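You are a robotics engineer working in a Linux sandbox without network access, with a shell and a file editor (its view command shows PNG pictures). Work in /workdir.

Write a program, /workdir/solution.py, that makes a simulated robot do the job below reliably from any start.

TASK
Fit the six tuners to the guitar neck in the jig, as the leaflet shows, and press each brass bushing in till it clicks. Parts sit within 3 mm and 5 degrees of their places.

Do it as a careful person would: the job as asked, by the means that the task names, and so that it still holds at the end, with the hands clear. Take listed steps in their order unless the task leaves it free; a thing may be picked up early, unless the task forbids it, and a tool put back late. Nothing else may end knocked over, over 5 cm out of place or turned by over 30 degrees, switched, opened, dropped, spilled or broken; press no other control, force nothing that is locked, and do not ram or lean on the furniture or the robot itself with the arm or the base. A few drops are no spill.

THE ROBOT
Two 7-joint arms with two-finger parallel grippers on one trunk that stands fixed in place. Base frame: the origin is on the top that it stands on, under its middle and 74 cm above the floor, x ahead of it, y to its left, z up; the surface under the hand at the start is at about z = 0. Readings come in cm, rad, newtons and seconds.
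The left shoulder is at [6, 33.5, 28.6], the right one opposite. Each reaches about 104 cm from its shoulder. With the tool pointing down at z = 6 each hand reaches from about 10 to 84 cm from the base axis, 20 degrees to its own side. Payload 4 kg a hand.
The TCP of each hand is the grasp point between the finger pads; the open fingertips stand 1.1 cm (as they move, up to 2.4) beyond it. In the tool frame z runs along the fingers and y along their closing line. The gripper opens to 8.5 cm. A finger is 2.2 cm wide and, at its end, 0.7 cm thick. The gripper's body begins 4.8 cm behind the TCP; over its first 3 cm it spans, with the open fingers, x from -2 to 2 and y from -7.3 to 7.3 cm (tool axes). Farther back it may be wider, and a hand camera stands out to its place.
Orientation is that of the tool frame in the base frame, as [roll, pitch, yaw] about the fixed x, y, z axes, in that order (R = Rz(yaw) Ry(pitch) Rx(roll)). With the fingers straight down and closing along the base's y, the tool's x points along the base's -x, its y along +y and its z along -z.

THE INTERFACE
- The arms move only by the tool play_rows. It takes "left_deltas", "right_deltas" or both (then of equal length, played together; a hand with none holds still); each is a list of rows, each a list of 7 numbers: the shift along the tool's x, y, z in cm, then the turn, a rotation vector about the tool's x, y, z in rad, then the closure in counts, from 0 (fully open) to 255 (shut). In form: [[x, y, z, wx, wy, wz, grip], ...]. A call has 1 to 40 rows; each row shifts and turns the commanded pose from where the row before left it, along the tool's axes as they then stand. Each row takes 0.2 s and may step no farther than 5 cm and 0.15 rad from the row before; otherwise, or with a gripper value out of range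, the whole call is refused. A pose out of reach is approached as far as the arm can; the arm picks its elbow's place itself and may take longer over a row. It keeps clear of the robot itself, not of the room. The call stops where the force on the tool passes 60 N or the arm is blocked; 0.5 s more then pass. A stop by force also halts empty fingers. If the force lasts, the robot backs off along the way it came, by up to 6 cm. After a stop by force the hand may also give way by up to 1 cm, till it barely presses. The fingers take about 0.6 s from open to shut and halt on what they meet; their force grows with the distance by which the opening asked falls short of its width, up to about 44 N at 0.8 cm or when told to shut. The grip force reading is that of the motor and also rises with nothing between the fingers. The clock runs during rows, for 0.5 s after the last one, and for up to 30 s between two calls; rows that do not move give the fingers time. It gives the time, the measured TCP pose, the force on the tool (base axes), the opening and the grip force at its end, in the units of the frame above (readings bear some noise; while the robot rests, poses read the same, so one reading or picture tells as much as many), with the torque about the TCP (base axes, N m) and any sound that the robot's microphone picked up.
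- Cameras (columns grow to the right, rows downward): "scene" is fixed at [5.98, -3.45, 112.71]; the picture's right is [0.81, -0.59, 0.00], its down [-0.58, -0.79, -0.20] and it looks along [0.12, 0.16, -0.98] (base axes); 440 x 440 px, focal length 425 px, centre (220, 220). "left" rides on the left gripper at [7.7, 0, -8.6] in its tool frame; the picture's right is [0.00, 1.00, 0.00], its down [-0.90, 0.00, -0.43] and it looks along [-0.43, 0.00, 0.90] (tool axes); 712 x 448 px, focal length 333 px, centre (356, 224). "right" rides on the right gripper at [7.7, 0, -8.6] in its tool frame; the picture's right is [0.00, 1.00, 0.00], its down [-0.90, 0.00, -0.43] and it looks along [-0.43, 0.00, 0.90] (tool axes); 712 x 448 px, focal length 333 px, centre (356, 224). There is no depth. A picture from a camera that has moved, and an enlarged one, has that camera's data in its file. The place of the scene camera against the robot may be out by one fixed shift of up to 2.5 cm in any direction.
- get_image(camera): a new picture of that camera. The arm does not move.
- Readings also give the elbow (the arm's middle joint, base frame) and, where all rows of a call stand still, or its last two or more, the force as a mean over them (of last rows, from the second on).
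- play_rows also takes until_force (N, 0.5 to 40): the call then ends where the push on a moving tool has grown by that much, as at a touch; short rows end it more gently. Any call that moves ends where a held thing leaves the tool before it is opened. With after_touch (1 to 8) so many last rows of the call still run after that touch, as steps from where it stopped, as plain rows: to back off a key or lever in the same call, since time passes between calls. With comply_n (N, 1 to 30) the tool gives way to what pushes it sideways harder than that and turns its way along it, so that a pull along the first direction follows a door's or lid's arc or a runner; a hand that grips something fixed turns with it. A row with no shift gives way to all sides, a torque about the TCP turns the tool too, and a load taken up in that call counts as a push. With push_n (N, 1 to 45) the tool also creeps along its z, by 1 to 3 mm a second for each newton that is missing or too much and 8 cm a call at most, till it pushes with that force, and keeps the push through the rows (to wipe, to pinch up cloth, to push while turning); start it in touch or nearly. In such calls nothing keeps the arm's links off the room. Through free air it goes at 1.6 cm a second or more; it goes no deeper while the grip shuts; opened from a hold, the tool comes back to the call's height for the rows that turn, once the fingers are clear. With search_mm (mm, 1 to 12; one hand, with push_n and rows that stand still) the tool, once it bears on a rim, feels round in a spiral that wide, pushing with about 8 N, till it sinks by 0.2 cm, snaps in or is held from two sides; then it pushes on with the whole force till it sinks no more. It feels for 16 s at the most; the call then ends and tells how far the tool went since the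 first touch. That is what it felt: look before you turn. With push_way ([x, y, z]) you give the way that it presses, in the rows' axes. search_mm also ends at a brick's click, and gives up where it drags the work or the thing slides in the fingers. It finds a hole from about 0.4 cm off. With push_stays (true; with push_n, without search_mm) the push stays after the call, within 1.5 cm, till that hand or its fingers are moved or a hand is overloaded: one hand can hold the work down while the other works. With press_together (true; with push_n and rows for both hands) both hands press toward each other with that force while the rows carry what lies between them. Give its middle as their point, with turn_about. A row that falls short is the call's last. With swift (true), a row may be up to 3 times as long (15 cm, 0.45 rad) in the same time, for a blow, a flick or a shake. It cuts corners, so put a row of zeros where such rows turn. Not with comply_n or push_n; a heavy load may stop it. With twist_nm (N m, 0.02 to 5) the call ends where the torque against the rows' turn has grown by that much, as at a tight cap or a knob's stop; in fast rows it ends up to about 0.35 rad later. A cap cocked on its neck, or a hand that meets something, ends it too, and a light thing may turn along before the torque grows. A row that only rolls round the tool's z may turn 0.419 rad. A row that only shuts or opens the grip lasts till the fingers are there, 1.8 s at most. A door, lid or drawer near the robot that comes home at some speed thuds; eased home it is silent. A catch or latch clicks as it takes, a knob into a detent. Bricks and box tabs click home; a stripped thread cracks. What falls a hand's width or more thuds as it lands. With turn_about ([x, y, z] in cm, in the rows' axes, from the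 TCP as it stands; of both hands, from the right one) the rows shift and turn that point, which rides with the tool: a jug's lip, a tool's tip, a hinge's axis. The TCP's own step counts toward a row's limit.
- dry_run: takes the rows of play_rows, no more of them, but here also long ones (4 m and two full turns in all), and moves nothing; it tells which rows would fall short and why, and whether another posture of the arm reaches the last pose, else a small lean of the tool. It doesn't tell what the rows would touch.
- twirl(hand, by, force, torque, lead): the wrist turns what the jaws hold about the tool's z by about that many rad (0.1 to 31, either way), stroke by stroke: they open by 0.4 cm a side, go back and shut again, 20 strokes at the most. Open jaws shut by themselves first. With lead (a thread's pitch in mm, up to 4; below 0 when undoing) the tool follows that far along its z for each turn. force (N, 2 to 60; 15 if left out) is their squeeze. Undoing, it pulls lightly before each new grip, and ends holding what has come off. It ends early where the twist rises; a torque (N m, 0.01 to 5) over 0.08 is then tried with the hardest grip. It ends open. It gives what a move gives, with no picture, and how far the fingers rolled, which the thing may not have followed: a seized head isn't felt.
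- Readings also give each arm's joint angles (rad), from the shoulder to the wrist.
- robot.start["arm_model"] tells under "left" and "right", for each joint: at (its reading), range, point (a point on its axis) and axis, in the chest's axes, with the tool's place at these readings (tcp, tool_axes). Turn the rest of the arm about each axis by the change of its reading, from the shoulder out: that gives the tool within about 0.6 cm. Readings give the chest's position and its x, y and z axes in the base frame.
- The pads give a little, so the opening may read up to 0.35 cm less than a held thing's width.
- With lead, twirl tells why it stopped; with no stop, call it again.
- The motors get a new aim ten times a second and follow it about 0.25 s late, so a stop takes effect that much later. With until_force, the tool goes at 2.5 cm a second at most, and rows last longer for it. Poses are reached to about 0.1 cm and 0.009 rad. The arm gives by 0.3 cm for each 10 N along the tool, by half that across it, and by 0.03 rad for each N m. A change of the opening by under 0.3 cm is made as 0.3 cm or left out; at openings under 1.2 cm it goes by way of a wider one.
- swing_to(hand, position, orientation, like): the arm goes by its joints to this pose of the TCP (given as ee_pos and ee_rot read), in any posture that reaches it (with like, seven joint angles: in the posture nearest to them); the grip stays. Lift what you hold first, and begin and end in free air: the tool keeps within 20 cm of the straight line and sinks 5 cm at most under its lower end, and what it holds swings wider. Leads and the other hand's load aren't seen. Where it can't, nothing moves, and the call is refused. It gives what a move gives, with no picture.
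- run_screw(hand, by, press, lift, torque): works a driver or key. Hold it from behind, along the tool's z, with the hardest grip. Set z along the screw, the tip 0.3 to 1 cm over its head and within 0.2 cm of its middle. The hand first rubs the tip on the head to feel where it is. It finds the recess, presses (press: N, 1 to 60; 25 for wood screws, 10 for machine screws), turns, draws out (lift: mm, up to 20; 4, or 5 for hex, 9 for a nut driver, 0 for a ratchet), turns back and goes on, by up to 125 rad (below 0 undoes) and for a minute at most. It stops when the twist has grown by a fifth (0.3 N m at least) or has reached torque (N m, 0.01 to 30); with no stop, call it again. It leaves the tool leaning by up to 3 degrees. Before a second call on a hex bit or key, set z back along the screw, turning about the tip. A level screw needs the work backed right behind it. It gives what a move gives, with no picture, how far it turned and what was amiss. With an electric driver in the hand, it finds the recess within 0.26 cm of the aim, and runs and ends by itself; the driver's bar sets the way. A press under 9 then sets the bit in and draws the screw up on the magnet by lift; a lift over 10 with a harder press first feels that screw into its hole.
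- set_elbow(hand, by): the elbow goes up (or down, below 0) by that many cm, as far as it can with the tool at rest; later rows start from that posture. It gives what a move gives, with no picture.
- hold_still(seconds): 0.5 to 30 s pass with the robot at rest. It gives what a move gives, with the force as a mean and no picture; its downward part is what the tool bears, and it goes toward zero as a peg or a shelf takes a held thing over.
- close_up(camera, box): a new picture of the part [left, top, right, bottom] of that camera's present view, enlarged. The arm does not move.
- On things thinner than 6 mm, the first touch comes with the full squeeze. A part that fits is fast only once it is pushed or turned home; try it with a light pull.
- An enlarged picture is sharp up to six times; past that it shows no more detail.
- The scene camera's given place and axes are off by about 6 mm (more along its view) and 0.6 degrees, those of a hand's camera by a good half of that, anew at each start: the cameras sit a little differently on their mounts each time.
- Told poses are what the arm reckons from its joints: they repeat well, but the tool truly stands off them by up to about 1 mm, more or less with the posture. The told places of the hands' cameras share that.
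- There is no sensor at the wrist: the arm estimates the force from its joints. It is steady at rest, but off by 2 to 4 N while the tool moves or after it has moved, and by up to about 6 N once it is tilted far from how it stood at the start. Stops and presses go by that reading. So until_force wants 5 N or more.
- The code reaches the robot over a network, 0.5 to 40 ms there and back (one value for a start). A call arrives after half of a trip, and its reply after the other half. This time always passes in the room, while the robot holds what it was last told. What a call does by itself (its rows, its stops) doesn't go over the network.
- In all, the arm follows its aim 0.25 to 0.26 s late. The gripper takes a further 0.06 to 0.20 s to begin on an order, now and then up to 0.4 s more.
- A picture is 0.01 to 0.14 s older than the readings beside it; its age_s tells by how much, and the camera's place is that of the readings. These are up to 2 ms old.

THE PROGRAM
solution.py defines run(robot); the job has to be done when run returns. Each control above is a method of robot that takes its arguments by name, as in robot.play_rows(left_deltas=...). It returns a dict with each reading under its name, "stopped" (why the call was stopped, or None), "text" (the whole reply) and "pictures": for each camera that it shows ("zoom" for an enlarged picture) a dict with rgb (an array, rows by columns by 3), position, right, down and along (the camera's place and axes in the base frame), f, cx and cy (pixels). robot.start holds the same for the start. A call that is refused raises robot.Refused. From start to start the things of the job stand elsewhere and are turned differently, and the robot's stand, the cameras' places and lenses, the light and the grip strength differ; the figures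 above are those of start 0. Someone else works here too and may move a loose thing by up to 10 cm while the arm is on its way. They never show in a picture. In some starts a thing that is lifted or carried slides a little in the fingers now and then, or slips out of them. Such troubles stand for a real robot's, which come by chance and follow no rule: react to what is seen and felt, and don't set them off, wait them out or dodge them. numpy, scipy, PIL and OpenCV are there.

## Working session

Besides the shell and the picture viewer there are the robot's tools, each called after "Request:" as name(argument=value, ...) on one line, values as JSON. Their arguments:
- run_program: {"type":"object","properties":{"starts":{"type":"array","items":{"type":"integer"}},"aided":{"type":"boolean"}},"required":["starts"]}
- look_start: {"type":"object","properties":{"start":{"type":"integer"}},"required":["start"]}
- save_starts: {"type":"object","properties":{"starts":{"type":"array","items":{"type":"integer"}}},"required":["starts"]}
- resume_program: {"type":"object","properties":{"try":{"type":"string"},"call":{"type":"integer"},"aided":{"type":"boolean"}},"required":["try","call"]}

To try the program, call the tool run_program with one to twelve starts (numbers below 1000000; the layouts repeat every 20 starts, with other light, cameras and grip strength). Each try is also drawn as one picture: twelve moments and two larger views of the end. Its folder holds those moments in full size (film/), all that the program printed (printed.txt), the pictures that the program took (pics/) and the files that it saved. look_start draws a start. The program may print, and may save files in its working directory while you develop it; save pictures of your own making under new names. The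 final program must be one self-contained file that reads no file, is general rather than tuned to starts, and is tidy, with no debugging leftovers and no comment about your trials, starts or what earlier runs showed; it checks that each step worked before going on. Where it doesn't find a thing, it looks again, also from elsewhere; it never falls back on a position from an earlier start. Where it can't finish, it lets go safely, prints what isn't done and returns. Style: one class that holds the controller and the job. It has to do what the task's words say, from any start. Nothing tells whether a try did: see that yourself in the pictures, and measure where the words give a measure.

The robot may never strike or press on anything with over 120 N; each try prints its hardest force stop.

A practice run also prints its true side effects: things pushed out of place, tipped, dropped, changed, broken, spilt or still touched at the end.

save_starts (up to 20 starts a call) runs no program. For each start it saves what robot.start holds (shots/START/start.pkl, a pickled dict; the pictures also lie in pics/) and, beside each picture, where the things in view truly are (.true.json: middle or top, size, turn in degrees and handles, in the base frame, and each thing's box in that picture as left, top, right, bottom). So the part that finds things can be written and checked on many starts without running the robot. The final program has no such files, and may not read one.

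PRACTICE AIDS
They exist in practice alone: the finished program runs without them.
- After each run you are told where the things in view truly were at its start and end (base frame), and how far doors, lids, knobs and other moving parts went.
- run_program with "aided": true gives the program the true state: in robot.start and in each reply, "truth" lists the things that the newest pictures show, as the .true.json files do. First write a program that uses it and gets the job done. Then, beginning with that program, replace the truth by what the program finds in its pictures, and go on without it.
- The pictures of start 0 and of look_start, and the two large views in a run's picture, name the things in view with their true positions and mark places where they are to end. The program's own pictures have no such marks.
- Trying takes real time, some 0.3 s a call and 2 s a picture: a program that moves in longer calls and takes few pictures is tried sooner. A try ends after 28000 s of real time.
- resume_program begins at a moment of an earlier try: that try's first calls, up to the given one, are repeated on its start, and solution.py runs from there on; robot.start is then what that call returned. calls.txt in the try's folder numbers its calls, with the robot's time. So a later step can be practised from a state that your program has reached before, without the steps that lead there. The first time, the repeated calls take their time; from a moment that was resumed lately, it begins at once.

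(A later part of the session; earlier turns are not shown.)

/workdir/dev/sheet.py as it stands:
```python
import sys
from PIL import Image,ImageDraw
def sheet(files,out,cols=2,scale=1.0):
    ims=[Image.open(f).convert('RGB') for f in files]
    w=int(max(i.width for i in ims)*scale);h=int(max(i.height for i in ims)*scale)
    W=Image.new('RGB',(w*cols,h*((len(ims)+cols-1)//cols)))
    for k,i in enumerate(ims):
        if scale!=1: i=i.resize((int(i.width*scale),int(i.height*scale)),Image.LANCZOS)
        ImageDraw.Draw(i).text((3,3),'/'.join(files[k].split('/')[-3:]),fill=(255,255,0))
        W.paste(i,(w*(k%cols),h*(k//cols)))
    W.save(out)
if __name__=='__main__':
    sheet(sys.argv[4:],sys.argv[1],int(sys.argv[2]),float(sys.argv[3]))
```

```bash
cd /workdir/runs; grep -v state 031_start0/log.txt | awk '/bushing slipped/{f=1} f' | head -42 | cut -c1-150; echo; grep -v state 031_start5/log.txt | grep -B4 -A4 slipped | cut -c1-150;  grep -v state 031_start11/log.txt | awk '/bushing slipped/{f=1} f' | grep -v "seat\|held\|lies\|confirm\|touch\|>>" | head -50 | cut -c1-150
```

```text
Setback: the bushing slipped out of the fingers.
     at 761.2
  106 examine [14.54 -8.17  1.1 ] y0.0 t180.0 0.9
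plan bushing [14.54 -8.17  1.1 ] y0.0 t180.0 left 19.23 [ 0.    0.   -1.39] y0.0 t180.0 tight 0.0 6.0 t 767
  107 examine [14.55 -8.18  1.1 ] y0.0 t180.0 0.75
  108 near [14.54 -8.18  1.1 ] y0.0 t179.9 0.4
  grip 0.0 [-0.02 -0.01 -0.03] y0.0 t0.3
Setback: the grip on the bushing failed.
     at 797.6
plan bushing [14.54 -8.18  1.1 ] y0.0 t179.9 left 19.05 [ 0.    0.   -1.39] y0.0 t180.0 tight 0.0 6.0 t 800
  109 examine [13.64 -8.76  0.45] y95.8 t67.0 0.03
Setback: the bushing is not where it was.
     at 820.4
  110 examine [12.55  1.35  1.1 ] y-0.0 t179.9 0.8
plan bushing [12.55  1.35  1.1 ] y-0.0 t179.9 right 20.26 [ 0.27 -0.27 -1.92] y135.0 t170.0 tight 0.0 6.0 t 826
  111 examine [12.61  1.25  1.1 ] y-0.0 t180.0 0.79
  112 near [12.61  1.24  1.1 ] y-0.0 t179.9 0.79
  grip 0.92 [-0.03  0.05  0.03] y-0.0 t0.1
  set down [12.16  5.89  1.07] y-0.0 t179.9
  113 examine [12.17  5.89  1.1 ] y-0.0 t180.0 0.79
plan bushing [12.17  5.89  1.1 ] y-0.0 t180.0 right 19.12 [ 0.    0.   -1.39] y105.0 t180.0 tight 0.0 6.0 t 879
  114 examine [12.15  5.88  1.1 ] y-0.0 t180.0 0.74
  115 near [12.15  5.88  1.1 ] y-0.0 t179.9 0.76
  grip 1.44 [-0.01 -0.01  0.03] y0.1 t0.1
  set down [12.13  5.96  1.12] y-0.0 t179.8
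  116 examine [12.07  5.98  1.1 ] y-0.0 t180.0 0.78
plan bushing [12.07  5.98  1.1 ] y-0.0 t180.0 right 19.1 [ 0.    0.   -1.39] y90.0 t180.0 tight 0.0 6.0 t 916
  117 examine [12.09  6.01  1.1 ] y-0.0 t180.0 0.74
  118 near [12.08  6.    1.1 ] y-0.0 t179.9 0.7
  grip 1.48 [-0.02 -0.03  0.01] y0.1 t0.2
  set down [12.15  5.91  1.11] y-0.0 t179.9
  119 examine [12.08  5.92  1.1 ] y-0.0 t180.0 0.78
plan bushing [12.08  5.92  1.1 ] y-0.0 t180.0 right 19.09 [ 0.    0.   -1.39] y105.0 t180.0 tight 0.0 6.0 t 953
  120 examine [12.09  5.97  1.1 ] y-0.0 t180.0 0.74
  121 near [12.1   5.95  1.1 ] y-0.0 t179.9 0.68
  grip 1.44 [-0.07 -0.03 -0.01] y-0.1 t0.2
  set down [12.16  5.93  1.11] y-0.0 t179.9
  122 examine [12.08  5.91  1.1 ] y-0.0 t180.0 0.78
plan bushing [12.08  5.91  1.1 ] y-0.0 t180.0 right 19.05 [ 0.    0.   -1.39] y105.0 t180.0 tight 0.0 6.0 t 990
  123 examine [12.06  5.93  1.1 ] y-0.0 t180.0 0.74
  124 near [12.05  5.92  1.1 ] y-0.0 t179.9 0.71
  grip 1.44 [-0.08 -0.04 -0.02] y-0.1 t0.2

  34 examine [22.06 17.08 -0.  ] y80.1 t0.1 0.8
  35 near [22.07 17.11 -0.  ] y80.1 t0.2 0.71
  grip 0.6 [ 0.03 -0.05 -0.02] y0.1 t0.1
   >> swing_to ['stopped (right hand): the held thing left the tool; the commanded pose is now the measured one']
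Setback: the tuner slipped out of the fingers.
     at 276.4
  36 examine [23.12 20.55  3.15] y76.1 t141.1 0.27
  37 examine [28.34 -9.89  3.64] y43.8 t90.0 0.26
  38 examine [26.42 20.04 -0.  ] y2.3 t0.1 0.25
Setback: the bushing slipped out of the fingers.
     at 531.2
  91 examine [ 33.39 -19.97   0.75] y-177.0 t90.0 0.8
plan bushing [ 16.3  -42.55  -0.  ] y-0.0 t0.0 right 5.57 [-1.3  -0.75  2.59] y-150.0 t50.0 tight 0.14 6.0 t 550
  92 examine [ 16.25 -42.41  -0.  ] y-0.0 t0.0 0.76
  93 near [ 16.27 -42.42  -0.  ] y-0.0 t0.0 0.74
  grip 1.47 [-0.04 -0.04 -0.02] y0.0 t0.1
Setback: the bushing slipped out of the fingers.
     at 595.9
  94 examine [ 22.83 -62.17   0.45] y170.7 t67.0 0.78
plan bushing [14.31 -6.51  1.1 ] y-0.0 t179.9 left 19.71 [ 0.    0.   -1.39] y150.0 t180.0 tight 0.0 6.0 t 600
  95 examine [14.3  -6.36  1.1 ] y0.0 t179.9 0.75
  96 near [14.3  -6.35  1.1 ] y-0.0 t179.9 0.77
  grip 1.47 [ 0.22  0.21 -0.07] y-0.3 t0.3
  set down [37.21 -9.02  1.08] y45.1 t179.8
  97 examine [37.42 -9.01  1.1 ] y-0.0 t180.0 0.75
plan bushing [37.42 -9.01  1.1 ] y-0.0 t180.0 right 16.6 [ 0.    1.15 -1.75] y-90.0 t150.0 tight 0.0 6.0 t 650
  98 examine [37.39 -9.16  1.1 ] y-0.0 t180.0 0.82
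  99 near [37.39 -9.14  1.1 ] y-0.0 t180.0 0.8
  grip 0.88 [-0.01  0.05 -0.03] y0.3 t0.3
  set down [37.21 -8.99  1.02] y0.3 t90.3
  100 examine [37.17 -8.61  0.45] y2.4 t67.0 0.73
plan bushing [37.17 -8.61  0.45] y2.4 t67.0 left 2.77 [0.   1.33 2.7 ] y90.0 t36.0 tight 0.0 6.0 t 716
  101 examine [37.16 -8.78  0.45] y0.8 t67.0 0.85
  102 near [37.17 -8.78  0.45] y0.8 t67.0 0.84
  grip 1.41 [ 0.01 -0.    0.02] y0.2 t0.1
  set down [37.22 -9.06  0.39] y180.0 t0.2
  103 examine [37.21 -8.99  0.  ] y-0.0 t0.0 0.92
plan bushing [37.21 -8.99  0.  ] y-0.0 t0.0 left 0.31 [0.   0.   2.83] y-105.0 t0.0 tight 0.0 6.0 t 772
  104 examine [37.24 -9.01  0.  ] y-0.0 t0.0 0.78
  105 near [37.24 -9.   -0.  ] y-0.0 t0.0 0.8
  grip 1.47 [0.03 0.01 0.05] y-0.1 t0.2
   down (0, 0, 0) False [ 0.   -0.06  0.95] y-179.6 t0.3
   push 28 [0.   0.05 0.17] y0.0 t0.2 [-2.0, 6.2, 28.8] 1 0.97
plan bushing [ 33.39 -19.97   0.75] y-177.0 t90.0 right 4.43 [-0.    1.43  2.65] y-90.0 t30.0 tight 0.0 6.0 t 807
  110 examine [ 33.46 -19.94   0.75] y-176.9 t90.0 0.88
  111 near [ 33.44 -19.93   0.75] y-177.1 t89.9 0.84
  grip 1.41 [0.03 0.03 0.02] y0.1 t0.1
  set down [37.19 -8.98  0.08] y0.0 t0.1
  112 examine [37.19 -8.99 -0.  ] y0.0 t0.0 0.9
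plan bushing [37.19 -8.99 -0.  ] y0.0 t0.0 right 0.29 [0.   0.   2.83] y-180.0 t0.0 tight 0.0 6.0 t 856
  113 examine [37.22 -9.01  0.  ] y0.0 t0.0 0.82
  114 near [37.23 -9.03 -0.  ] y0.0 t0.0 0.81
  grip 1.41 [-0.01  0.   -0.06] y-0.2 t0.3
   down (0, 0, 0) False [-0.    0.01  0.99] y-120.4 t0.2
   push 28 [ 0.    0.03 -0.14] y0.0 t0.1 [-3.2, -5.1, 26.9] 0 0.76
   push 45 [-0.01 -0.03 -0.03] y-0.0 t0.3 [-5.3, -9.5, 44.9] 1 0.8
plan bushing [ 22.83 -62.17   0.45] y170.7 t67.0 right 3.92 [-0.    1.78  2.3 ] y90.0 t60.0 tight 0.0 6.0 t 891
  119 examine [ 22.86 -62.14   0.45] y170.8 t67.0 0.79
  120 near [ 22.87 -62.14   0.45] y170.3 t67.0 0.78
```

```bash
cd /workdir/runs/031_start5; grep -v state log.txt | awk '/slipped/{f=1} f' | grep -n "examine" | head -20; python ../../dev/sheet.py /tmp/s.png 3 0.7 o036.jpg o038.jpg o039.jpg o040.jpg o041.jpg o042.jpg
```

```text
3:  36 examine [23.12 20.55  3.15] y76.1 t141.1 0.27
4:  37 examine [28.34 -9.89  3.64] y43.8 t90.0 0.26
5:  38 examine [26.42 20.04 -0.  ] y2.3 t0.1 0.25
6:  39 examine [49.96 20.56  0.94] y-120.6 t90.0 0.24
7:  40 examine [47.43 20.41  0.  ] y-151.3 t0.0 0.26
8:  41 examine [ 46.3  -36.87   2.75] y-54.6 t133.5 0.24
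9:  42 examine [36.05 -0.34  1.4 ] y-47.9 t0.1 0.25
10:  43 examine [ 76.61 -18.37   0.94] y136.8 t90.0 0.28
11:  44 examine [-1.89 -1.76  0.  ] y-178.5 t0.0 0.39
12:  45 examine [-4.08 -1.81  0.94] y-179.7 t90.0 0.36
14:  46 examine [28.12 23.09 -0.  ] y56.8 t0.1 0.84
26:  52 examine [47.3  20.61  0.  ] y-18.7 t0.2 0.83
30:  54 examine [15.04  9.31 -0.  ] y89.6 t0.1 0.77
31:  55 examine [22.38 20.8   3.15] y89.7 t141.0 0.24
32:  56 examine [36.79 -0.41  1.4 ] y-45.7 t0.0 0.21
33:  57 examine [35.08 -3.67  0.94] y-133.2 t90.0 0.3
34:  58 examine [38.53  3.78  4.35] y-43.3 t141.0 0.16
35:  59 examine [20.43 18.19  3.15] y-174.7 t141.0 0.24
36:  60 examine [-3.9   3.35  0.94] y-180.0 t90.1 0.46
38:  61 examine [15.03  9.36 -0.  ] y89.8 t0.1 0.77
```

View /tmp/s.png

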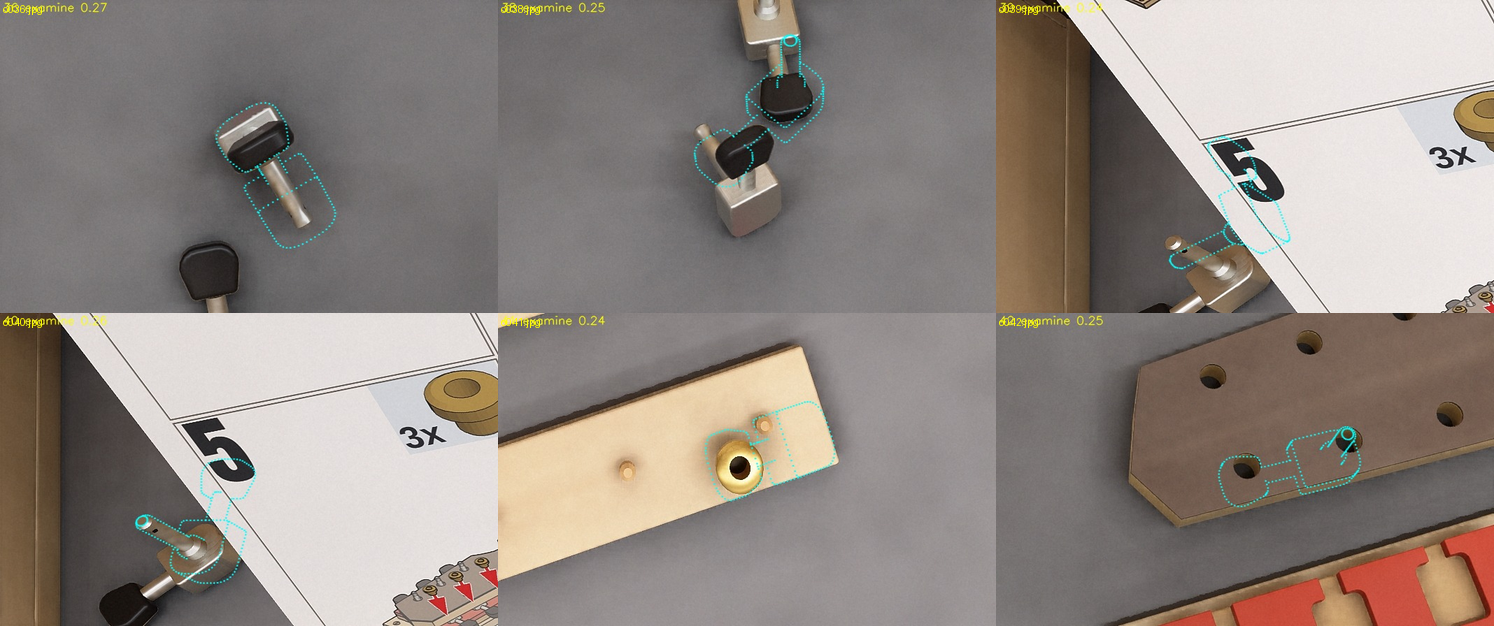

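```bash
cd /workdir; ls dev dev/parts; wc -l dev/parts/*.py; cat dev/build.sh; cat dev/wrap_full.py
```

```text
dev:
__pycache__
base.py
build.sh
dbg.py
ed.py
fit_tuner.py
fit_tuner2.py
fitnest.py
kin.py
main.py
off.py
parts
parts_old1
parts_old2
sheet.py
st.py
sumlog.py
sv.py
t1.py
t2.py
t3.py
t4.py
t5.py
t6.py
t7.py
t8.py
vis.py
w_survey.py
wrap_full.py

dev/parts:
10_head.py
20_shapes.py
25_grips.py
30_vision.py
35_class.py
40_motion.py
50_look.py
60_handle.py
65_neck.py
70_job.py
  260 dev/parts/10_head.py
  169 dev/parts/20_shapes.py
   68 dev/parts/25_grips.py
  294 dev/parts/30_vision.py
   18 dev/parts/35_class.py
  243 dev/parts/40_motion.py
  198 dev/parts/50_look.py
  263 dev/parts/60_handle.py
  132 dev/parts/65_neck.py
   81 dev/parts/70_job.py
 1726 total
#!/bin/bash
cd /workdir; cat dev/parts/*.py > dev/main.py
import sys
sys.path.insert(0,'/workdir/dev')
from dbg import *
def run(robot):
    j=Dbg(robot); j.do_job(); j.checkpoint()
```

```bash
cd /workdir; cat dev/parts/10_head.py dev/parts/20_shapes.py
```

```text
"""Fit six tuners to a guitar neck in its jig and press the six bushings home.

Lengths are in cm, angles in rad, poses are 4 x 4 matrices in the base frame.
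The jig and the neck share one frame: its origin lies under the middle pair of
posts, x runs toward the tip of the head and z is up.  A tuner's origin is under
its post, with the knob toward -x; a bushing's is at the end of its barrel.
"""
import re
from contextlib import suppress
from itertools import product
from types import SimpleNamespace as Record

import cv2
import numpy as np
from scipy.ndimage import gaussian_filter1d
from scipy.optimize import least_squares
from scipy.spatial import ConvexHull
from scipy.spatial.transform import Rotation

HANDS = ("left", "right")
OTHER = {"left": "right", "right": "left"}
UP = np.array([0.0, 0.0, 1.0])
FULL_OPENING = 8.52
CAMERA_IN_TOOL = np.array([7.7, 0.0, -8.6])
CAMERA_PITCH = 0.4445
HOVER = 6.0
FACING, ANY_WAY = (np.pi, 2.85, -2.85), (0, 0.3, -0.3, np.pi, 2.8, -2.8)
OUTLOOKS = ((16, -10, -0.35, FACING), (-14, -10, 0, ANY_WAY), (16, 32, -0.35, FACING), (-14, 32, 0, ANY_WAY))
PROBES = ((0, 0, 0), (0, 0, 0), (1, 0, 0), (-1, 0, 0), (0, 1, 0), (0, -1, 0), (0, 0, 1), (0, 0, -1), (2, 0, 0),
          (-2, 0, 0), (1, 1, 0), (1, -1, 0), (-1, 1, 0), (-1, -1, 0), (0, 2, 0), (0, -2, 0), (3, 0, 0), (-3, 0, 0))

POSTS = ((-4.0, 2.22), (0.0, 2.02), (4.0, 1.82))
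NEST_FLOOR, NEST_TOP, POCKET_MIDDLE = 2.0, 2.6, -0.025
TUNER_BODY, TUNER_HEIGHT = 1.1, 3.8
NECK_SEAT = NEST_FLOOR + TUNER_BODY
HEAD_TOP, BOARD_TOP = 1.4, 2.6
NUT, HEEL, SCALE_LENGTH = -10.5, -57.6, 64.8
NECK_BALANCE = -27.0
BARREL, BUSHING_HEIGHT = 0.7, 1.1
STEEPEST = 1.08


class Setback(Exception):
    """A step did not work out; the caller may look again and retry."""


# ---------------------------------------------------------------- geometry

def shift(x=0.0, y=0.0, z=0.0):
    pose = np.eye(4)
    pose[:3, 3] = x, y, z
    return pose


def spin(x=0.0, y=0.0, z=0.0):
    pose = np.eye(4)
    pose[:3, :3] = Rotation.from_rotvec([x, y, z]).as_matrix()
    return pose


def inverse(pose):
    return np.linalg.inv(pose)


def carry(pose, points):
    return np.asarray(points, float) @ pose[:3, :3].T + pose[:3, 3]


def unit(vectors):
    return vectors / np.maximum(np.linalg.norm(vectors, axis=-1, keepdims=True), 1e-9)


def heading(pose):
    return np.arctan2(pose[1, 0], pose[0, 0])


def tilt(pose):
    return np.arccos(np.clip(pose[2, 2], -1, 1))


def wrap(angle):
    return (angle + np.pi) % (2 * np.pi) - np.pi


def turn_between(first, second):
    """Rotation vector from the first pose to the second, in the first one's axes."""
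    return Rotation.from_matrix(first[:3, :3].T @ second[:3, :3]).as_rotvec()


def distance(first, second):
    return np.linalg.norm(first[:3, 3] - second[:3, 3])


def levelled(pose, z=0.0):
    return shift(*pose[:2, 3], z) @ spin(z=heading(pose))


def rolled_like(pose, model):
    """The pose turned about its own z so as to be as like the model as can be."""
    m = inverse(pose) @ model
    return pose @ spin(z=np.arctan2(m[1, 0] - m[0, 1], m[0, 0] + m[1, 1]))


def pointing_down(yaw, lean=0.0):
    """Tool orientation; at yaw 0 the camera is on the -x side, and a lean raises it."""
    return spin(z=yaw) @ spin(y=np.pi + lean)


def camera_over(target, reach, yaw, slant=0.0):
    """Tool pose whose camera looks at the target from that far, slanted off the vertical."""
    return (shift(*target) @ pointing_down(yaw, -slant) @ shift(z=-reach)
            @ spin(y=CAMERA_PITCH) @ shift(*-CAMERA_IN_TOOL))


def fingertip(opening):
    """How far the fingertips stand beyond the TCP."""
    return 2.41 - 5.7 + np.sqrt(5.7 ** 2 - (opening / 2 - 0.61) ** 2)


def block(pose, low, high, radius=0.0):
    """An obstacle: a box between two corners in the given frame, grown by a radius."""
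    low, high = np.array(low, float), np.array(high, float)
    return pose @ shift(*(low + high) / 2), (high - low) / 2, radius


def boxes(*corners):
    return [block(np.eye(4), low, high) for low, high in corners]


def placed(pose, blocks, margin=0.0):
    return [(pose @ middle, half, radius + margin) for middle, half, radius in blocks]


def capsule(first, second, radius):
    along = np.array(second, float) - first
    pose = shift(*first) @ spin(z=np.arctan2(along[1], along[0])) @ spin(y=np.arccos(unit(along)[2]))
    return block(pose, (0, 0, 0), (0, 0, np.linalg.norm(along)), radius)


def gaps(points, radii, blocks):
    """Distance from each ball to the nearest of the blocks."""
    flat = points.reshape(-1, 3)
    nearest = np.full(len(flat), 99.0)
    for pose, half, radius in blocks:
        out = np.abs((flat - pose[:3, 3]) @ pose[:3, :3]) - half
        away = np.sqrt((np.maximum(out, 0) ** 2).sum(1)) + np.minimum(out.max(1), 0)
        nearest = np.minimum(nearest, away - radius)
    return nearest.reshape(points.shape[:-1]) - radii


def nearby(blocks, point, radius):
    return [item for item in blocks if gaps(point[None], radius, [item])[0] < 0]


def hand_balls(opening):
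    """The hand as balls (x, y, z, radius) in the tool frame, margins included."""
    tip, half = fingertip(opening), opening / 2
    balls = [(0, 0, -z, 4.6) for z in (12, 15, 18, 21)] + [(0, 0, -z, 5.2) for z in (25, 28)]
    balls += [(-4.2, 0, -9.3, 2.2), (-4.2, 0, -11, 2.2), (8.1, 0, -9.9, 2.5), (5.3, 0, -11.6, 1.6)]
    balls += [(5.8, y, -15.1, 2.7) for y in (-3, 0, 3)]
    for side in (-1, 1):
        balls += [(x, side * (half + 0.35), tip - 0.35, 0.35) for x in (-0.75, 0, 0.75)]
        balls += [(x, side * (half + 0.35), tip - 0.1, 0.1) for x in (-1.0, 1.0)]
        balls += [(x, side * (half + 0.65), tip - z, 0.75) for x in (-0.5, 0.5) for z in (1.25, 2.2, 3.2)]
        lower = np.array([0, side * (half + 2.3), tip - 5.2, 1.7])
        upper = np.array([0, side * (5.3 + 0.08 * opening), -6.7 - 0.2 * opening, 1.7])
        balls += [(0, side * (half + 0.9), tip - 4.8, 1.7), lower, (lower + upper) / 2, upper]
        balls += [(0, side * 1.8, -7.3, 2.7)]
    return np.array(balls, float)


# -------------------------------------------------------------- kinematics

def read_arm(start, hand):
    model = start["arm_model"][hand]
    chest = shift(*start["chest position"])
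    chest[:3, :3] = np.array(start["chest axes"]).T
    tool = shift(*model["tcp"])
    tool[:3, :3] = Rotation.from_matrix(np.array(model["tool_axes"]).T).as_matrix()
    arm = Record(at=np.array(model["at"]), limits=np.array(model["range"]), tool=chest @ tool,
                 points=carry(chest, model["point"]), axes=unit(np.array(model["axis"]) @ chest[:3, :3].T))
    arm.upright, arm.joints, arm.signs = (item[0] for item in forward(arm, np.zeros((1, 7))))
    return arm


def forward(arm, postures):
    """Tool poses, joint places and joint axes for rows of joint angles."""
    pose = np.tile(np.eye(4), (len(postures), 1, 1))
    points, axes = [], []
    for angles, point, axis in zip((postures - arm.at).T, arm.points, arm.axes):
        points.append(pose[:, :3, :3] @ point + pose[:, :3, 3])
        axes.append(pose[:, :3, :3] @ axis)
        step = np.tile(np.eye(4), (len(postures), 1, 1))
        step[:, :3, :3] = Rotation.from_rotvec(angles[:, None] * axis).as_matrix()
        step[:, :3, 3] = point - step[:, :3, :3] @ point
        pose = pose @ step
    return pose @ arm.tool, np.stack(points, 1), np.stack(axes, 1)


def follow(arm, postures, goal, rounds=4):
    """Change the postures as little as possible to bring the tool to the goal; keep those that get there."""
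    for _ in range(rounds):
        poses, points, axes = forward(arm, postures)
        jacobian = np.concatenate([np.cross(axes, poses[:, None, :3, 3] - points) / 100, axes], 2)
        turn = Rotation.from_matrix(goal[:3, :3] @ poses[:, :3, :3].transpose(0, 2, 1)).as_rotvec()
        error = np.concatenate([(goal[:3, 3] - poses[:, :3, 3]) / 100, turn], 1)[..., None]
        gram = jacobian.transpose(0, 2, 1) @ jacobian + 2e-5 * np.eye(6)
        postures = postures + (jacobian @ np.linalg.solve(gram, error))[..., 0]
    miss = np.linalg.norm(forward(arm, postures)[0][:, :3, 3] - goal[:3, 3], axis=1)
    inside = (postures > arm.limits[:, 0] + 0.04) & (postures < arm.limits[:, 1] - 0.04)
    return postures, inside.all(1) & (miss < 0.1)


def postures_for(arm, goal):
    """Joint angles that reach the goal, over a range of elbow places."""
    shoulder = arm.joints[1]
    upper, fore, hand = np.diff([*arm.joints[1::2, 2], arm.upright[2, 3]])
    line = carry(goal, (0, 0, -hand)) - shoulder
    span = np.linalg.norm(line)
    if not 20 < span < upper + fore - 1:
        return np.zeros((0, 7))
    line /= span
    bend = np.arccos((span ** 2 - upper ** 2 - fore ** 2) / (2 * upper * fore))
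    rise = np.arccos((upper ** 2 + span ** 2 - fore ** 2) / (2 * upper * span))
    above = unit(UP - line[2] * line)
    swivel = np.radians([1, -12, 12, -25, 25, -40, 40, -55, 55])[:, None]
    out = np.cos(swivel) * above + np.sin(swivel) * np.cross(line, above)
    along, hinge = np.cos(rise) * line + np.sin(rise) * out, np.cross(out, line)
    elbow = Rotation.from_matrix(np.stack([np.cross(hinge, along), hinge, along], 2))
    wrist = (elbow * Rotation.from_euler("y", bend)).inv() * Rotation.from_matrix(goal[:3, :3] @ arm.upright[:3, :3].T)
    seeds = np.column_stack([ball_angles(elbow), np.full(len(swivel), bend), ball_angles(wrist)])
    for first in (0, 4):
        flipped = seeds.copy()
        flipped[:, first:first + 3] = flipped[:, first:first + 3] * (1, -1, 1) + (np.pi, 0, np.pi)
        seeds = np.vstack([seeds, flipped])
    seeds[:, ::2] *= np.sign(arm.signs[::2, 2])
    seeds = wrap(seeds)
    seeds = seeds[(np.abs(seeds[:, 2]) < 1.7) & (np.abs(seeds[:, 4]) < 2.0)]
    if not len(seeds):
        return seeds
    postures, good = follow(arm, seeds, goal)
    return postures[good]


def ball_angles(rotations):
    """Angles about z, y and z that make up the rotations."""
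    m = rotations.as_matrix()
    return np.column_stack([np.arctan2(m[:, 1, 2], m[:, 0, 2]), np.arccos(np.clip(m[:, 2, 2], -1, 1)),
                            np.arctan2(m[:, 2, 1], -m[:, 2, 0])])


def strain(postures):
    """How awkward postures are: twisted, near a joint's end or near a singularity."""
    q = np.abs(postures)
    return (q[..., 2] ** 2 + 0.5 * q[..., 4] ** 2 + 0.5 * (postures[..., 5] < 0)
            + 4 * np.maximum(0, q[..., 6] - 2.6) + 5 * np.maximum(0, q[..., 3] - 2.35)
            + 4 * np.maximum(0, 0.3 - q[..., 5]) + 3 * np.maximum(0, 0.6 - q[..., 3])
            + 3 * np.maximum(0, q[..., 5] - 1.8))


# ------------------------------------------------------------------ shapes

def edge_rows(first, second, one_face, other_face, sharp, step):
    """Points along an edge: place, direction, its two faces' normals, sharpness and length.

    An edge shows only on the outline (sharpness 0), with its first face (1) or with either (2).
    """
    length = np.linalg.norm(second - first)
    count = int(length / step) + 1
    places = first + np.outer((np.arange(count) + 0.5) / count, second - first)
    rest = np.r_[(second - first) / length, one_face, other_face, sharp, length / count]
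    return np.hstack([places, np.tile(rest, (count, 1))])


def solid(corners, step=0.15, creases=False):
    """Edges and bounding planes of a convex body."""
    hull = ConvexHull(corners)
    rows = []
    for face, (vertices, neighbours) in enumerate(zip(hull.simplices, hull.neighbors)):
        for k, other in enumerate(neighbours):
            normals = hull.equations[[face, other], :3]
            if face < other and normals[0] @ normals[1] < 0.9999:
                sharp = 2 * (creases and np.abs(normals[:, 2]).max() > 0.999)
                rows.append(edge_rows(*hull.points[np.delete(vertices, k)], *normals, sharp, step))
    return np.vstack(rows), np.unique(hull.equations.round(5), axis=0)


def contour(points, z, step=0.15, face=1, sharp=True):
    """Edges along a level line; the material lies to its left, under (or, face -1, over) it."""
    points = np.column_stack([points, np.full(len(points), z)])
    return np.vstack([edge_rows(a, b, face * UP, unit(np.cross(b - a, UP)), sharp, step)
                      for a, b in zip(points, points[1:])]), None


def circle(radius, x=0.0, y=0.0, sides=24):
    angles = np.linspace(0, 2 * np.pi, sides + 1)
    return np.column_stack([x + radius * np.cos(angles), y + radius * np.sin(angles)])


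def lathe(*rings):
    return np.vstack([np.column_stack([circle(radius)[1:], np.full(24, z)]) for radius, z in rings])


def slab(half_outline, bottom, top, bevel):
    """Corners of a bevelled plate that is symmetric about its x axis."""
    outline = np.vstack([half_outline, np.array(half_outline) * (1, -1)])
    middle = (outline.min(0) + outline.max(0)) / 2
    inner = middle + (outline - middle) * (1 - 2 * bevel / np.ptp(outline, axis=0))
    levels = ((inner, bottom), (outline, bottom + bevel), (outline, top - bevel), (inner, top))
    return np.vstack([np.column_stack([ring, np.full(len(ring), z)]) for ring, z in levels])


def box_corners(low, high):
    return np.array([np.where(pick, high, low) for pick in np.ndindex(2, 2, 2)], float)


def make_shape(pieces, red=False):
    edges = np.vstack([rows for rows, _ in pieces])
    owner = np.concatenate([np.full(len(rows), k) for k, (rows, _) in enumerate(pieces)])
    return Record(edges=edges, owner=owner, red=red, solids=[planes for _, planes in pieces],
                  centre=(edges[:, :3].min(0) + edges[:, :3].max(0)) / 2)


def tuner_shape():
    body = [(-1.28, 0.81), (-1.245, 0.895), (-1.16, 0.93), (0.33, 0.93), (0.58, 0.88), (0.8, 0.74), (0.94, 0.52), (0.99, 0.27)]
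    knob = [(-2.55, 0.61), (-2.62, 0.69), (-3.4, 0.89), (-3.65, 0.88), (-3.88, 0.76), (-4.03, 0.56), (-4.09, 0.31)]
    shaft = carry(shift(z=0.52) @ spin(y=np.pi / 2), lathe((0.3, -2.6), (0.3, -1.2)))
    post, planes = solid(lathe((0.3, 1.5), (0.3, 3.67), (0.2, TUNER_HEIGHT)), creases=True)
    return make_shape([solid(slab(body, 0, 1.0, 0), creases=True), solid(slab(knob, 0.21, 0.81, 0.06)), solid(shaft),
                       solid(lathe((0.46, 0.9), (0.46, 1.41), (0.3, 1.61))), (post[post[:, 2] > 1.51], planes)])


def bushing_shape():
    return make_shape([solid(lathe((0.41, 0), (0.47, 0.08), (0.47, BARREL + 0.1))),
                       solid(lathe((0.75, BARREL), (0.75, 1.02), (0.6, 1.08), (0.33, BUSHING_HEIGHT))),
                       contour(circle(0.32)[::-1], BUSHING_HEIGHT + 0.01), contour(circle(0.32)[::-1], -0.01, face=-1)])


def nest_shape():
    lines = [[(6.5, -3.9), (6.5, 3.9)], [(-6.5, 3.9), (-6.5, -3.9)]]
    half = [[(b, 4.2), (a, 4.2)] for a, b in ((-6.2, -4.7), (-3.3, -0.7), (0.7, 3.3), (4.7, 6.2))]
    for x, y in POSTS:
        half += [[(x + 1.01, y + 0.9), (x + 1.01, y - 0.5)], [(x + 0.6, y - 1.01), (x - 0.6, y - 1.01)],
                 [(x - 1.01, y - 0.5), (x - 1.01, y + 0.9)]]
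    lines += half + [np.array(line)[::-1] * (1, -1) for line in half]
    return make_shape([contour(line, z, 0.2, face, False) for line in lines
                       for z, face in ((NEST_TOP, 1), (NEST_FLOOR, -1))], red=True)


def head_pieces():
    rim = [(-8.8, -2.45), (-7.7, -3.0), (-6.7, -3.7), (6.5, -3.08), (8.15, 0.8), (7.0, 3.05), (-6.7, 3.7), (-7.7, 3.0), (-8.8, 2.45)]
    return [contour(rim, HEAD_TOP, 0.3)] + [contour(circle(0.5, x, side * y)[::-1], HEAD_TOP)
                                            for x, y in POSTS for side in (-1, 1)]


def neck_half_width(x):
    return np.interp(x, (HEEL, NUT), (2.8, 2.15))


def inlay_dots():
    frets = NUT - SCALE_LENGTH * (1 - 2 ** (-np.arange(22) / 12))
    places = [(3, 0), (5, 0), (7, 0), (9, 0), (12, -1), (12, 1), (15, 0), (17, 0), (19, 0)]
    return np.array([((frets[k - 1] + frets[k]) / 2, y, BOARD_TOP) for k, y in places])


def neck_shape():
    board = [(x, side * neck_half_width(x)) for x, side in ((NUT, 1), (HEEL, 1), (HEEL, -1), (NUT, -1))]
    return make_shape(head_pieces() + [contour(board, BOARD_TOP, 0.6)]
                      + [contour(circle(0.3, x, y, 12), BOARD_TOP) for x, y, _ in DOTS])


def plate_shape(first, last, half_width, z):
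    return make_shape([contour([(last, -half_width), (last, half_width), (first, half_width),
                                (first, -half_width), (last, -half_width)], z, 0.6)])


def fixtures():
    """What stands round the jig: shape, blocks, and where to begin looking for it, in the bench's frame."""
    lean = spin(y=0.52)
    panel, shelf = ((0, -21, 0), (0.3, 21, 31)), ((0, -19, 0), (19.2, 19, 18))
    shelf_shape = make_shape([solid(box_corners(*shelf), 1.0, creases=True)])
    pins = [((x - 0.25, -0.25, 0), (x + 0.25, 0.25, 1.5)) for x in np.linspace(-11.25, 11.25, 6)]
    return [
        Record(shape=make_shape([solid(carry(lean, box_corners(*panel)), 1.0)]), pose=shift(24, 7), leeway=9.0, margin=9.0,
               turns=np.radians(np.arange(-8, 9, 2)),
               blocks=[block(lean, *panel)] + boxes(((8, -21, 0), (19.5, 21, 13)), ((15, -21, 0), (19.5, 21, 26)))),
        Record(shape=shelf_shape, pose=shift(23.5, 55), leeway=3.0, margin=3.0, turns=[0], blocks=boxes(shelf)),
        Record(shape=shelf_shape, pose=shift(23.5, -41), leeway=3.0, margin=3.0, turns=[0],
               blocks=boxes(shelf, ((1.5, -10, 0), (19.2, 12, 24)))),
        Record(shape=plate_shape(-13.5, 13.5, 1.8, 0.8), pose=shift(-10, 3) @ spin(z=np.pi / 2), leeway=2.5, margin=0.0,
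               turns=[0], blocks=boxes(((-13.5, -1.8, 0), (13.5, 1.8, 0.8)), *pins))]


DOTS = inlay_dots()
NEST_CORNERS = np.array([(x, y, NEST_TOP) for x in (-6.5, 6.5) for y in (-4.2, 4.2)])
NEST_SHAPE, JIG_SHAPE = nest_shape(), plate_shape(HEEL, 7.5, 4.7, 1.2)
HEAD_SHAPE = make_shape(head_pieces())
JIG_BLOCKS = boxes(((HEEL, -4.7, 0), (7.5, 4.7, 1.2)), ((-6.5, -4.2, 0), (6.5, 4.2, NEST_TOP)),
                   ((-56.1, -4, 0), (-51.1, 4, NECK_SEAT)), ((-54, -3.7, 0), (-53.2, 3.7, 4.7)))
TABLE = boxes(((-200, -200, -50), (200, 200, 0)))

# outline, doubt: how much of its edges must be in sight, and the share of them that must show.
# holds: height along the axis, width there, and how far the fingertips may reach past it.
# rests: the ways a part can lie, each with the number of headings to try.
# rim, release: heights over its seat where a part first meets it, and to which it is lowered.
# play, force: how far off its seat it still goes in, and the push (N) at which it counts as stuck.
TUNER = Record(
    name="tuner", shape=tuner_shape(), count=6, mark=(-3.3, 0, 0.5), balance=(-0.5, 0, 0.8), span=4.8,
    outline=15.0, doubt=0.43,
    holds=[(2.9, 0.6, (0.9, 0.5, 0.25))], rim=NEST_TOP - NEST_FLOOR, release=-0.3, play=0.07, force=6,
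    rests=[(np.eye(4), 24), (shift(z=0.94) @ spin(x=np.pi / 2), 24), (shift(z=0.94) @ spin(x=-np.pi / 2), 24),
           (shift(z=3.15) @ spin(y=0.68) @ spin(x=np.pi), 24)],
    blocks=boxes(((-4.1, -0.95, 0), (1, 0.95, TUNER_BODY)), ((-0.3, -0.3, 0), (0.3, 0.3, TUNER_HEIGHT))),
    balls=np.array([(x, y, 0.5, 0.55) for x in (-3.6, -2.4, -0.9, 0.5) for y in (-0.45, 0.45)] + [(0, 0, 3.3, 0.5)]))
BUSHING = Record(
    name="bushing", shape=bushing_shape(), count=6, mark=(0, 0, 0.7), balance=(0, 0, 0.7), span=2.0,
    outline=4.5, doubt=0.5,
    holds=[(0.87, 1.5, (0.45, 0.3, 0.15)), (0.25, 0.95, (0.35, 0.2, 0.1))],
    rim=TUNER_HEIGHT - TUNER_BODY - HEAD_TOP + BARREL, release=1.0, play=0.1, force=11,
    rests=[(np.eye(4), 1), (shift(z=0.45) @ spin(x=1.17), 18), (shift(z=0.75) @ spin(x=np.pi / 2), 18),
           (shift(z=BUSHING_HEIGHT) @ spin(x=np.pi), 1)],
    blocks=boxes(((-0.7, -0.7, 0), (0.7, 0.7, BUSHING_HEIGHT))), balls=np.array([(0, 0, 0.7, 0.75)]))
NECK = Record(
    name="neck", shape=neck_shape(), count=1,
    blocks=boxes(((-9, -3.7, 0), (8.1, 3.7, HEAD_TOP)), ((-33, -2.45, 0), (-9, 2.45, 2.7)), ((HEEL, -2.8, 0), (-33, 2.8, 2.7))),
    balls=np.array([(x, y, 1.4, 1.6) for x in np.linspace(HEEL + 1.3, 6.8, 22)
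                    for y in ((-1.5, 1.5) if x < NUT else (-2.4, 0, 2.4))]))
```

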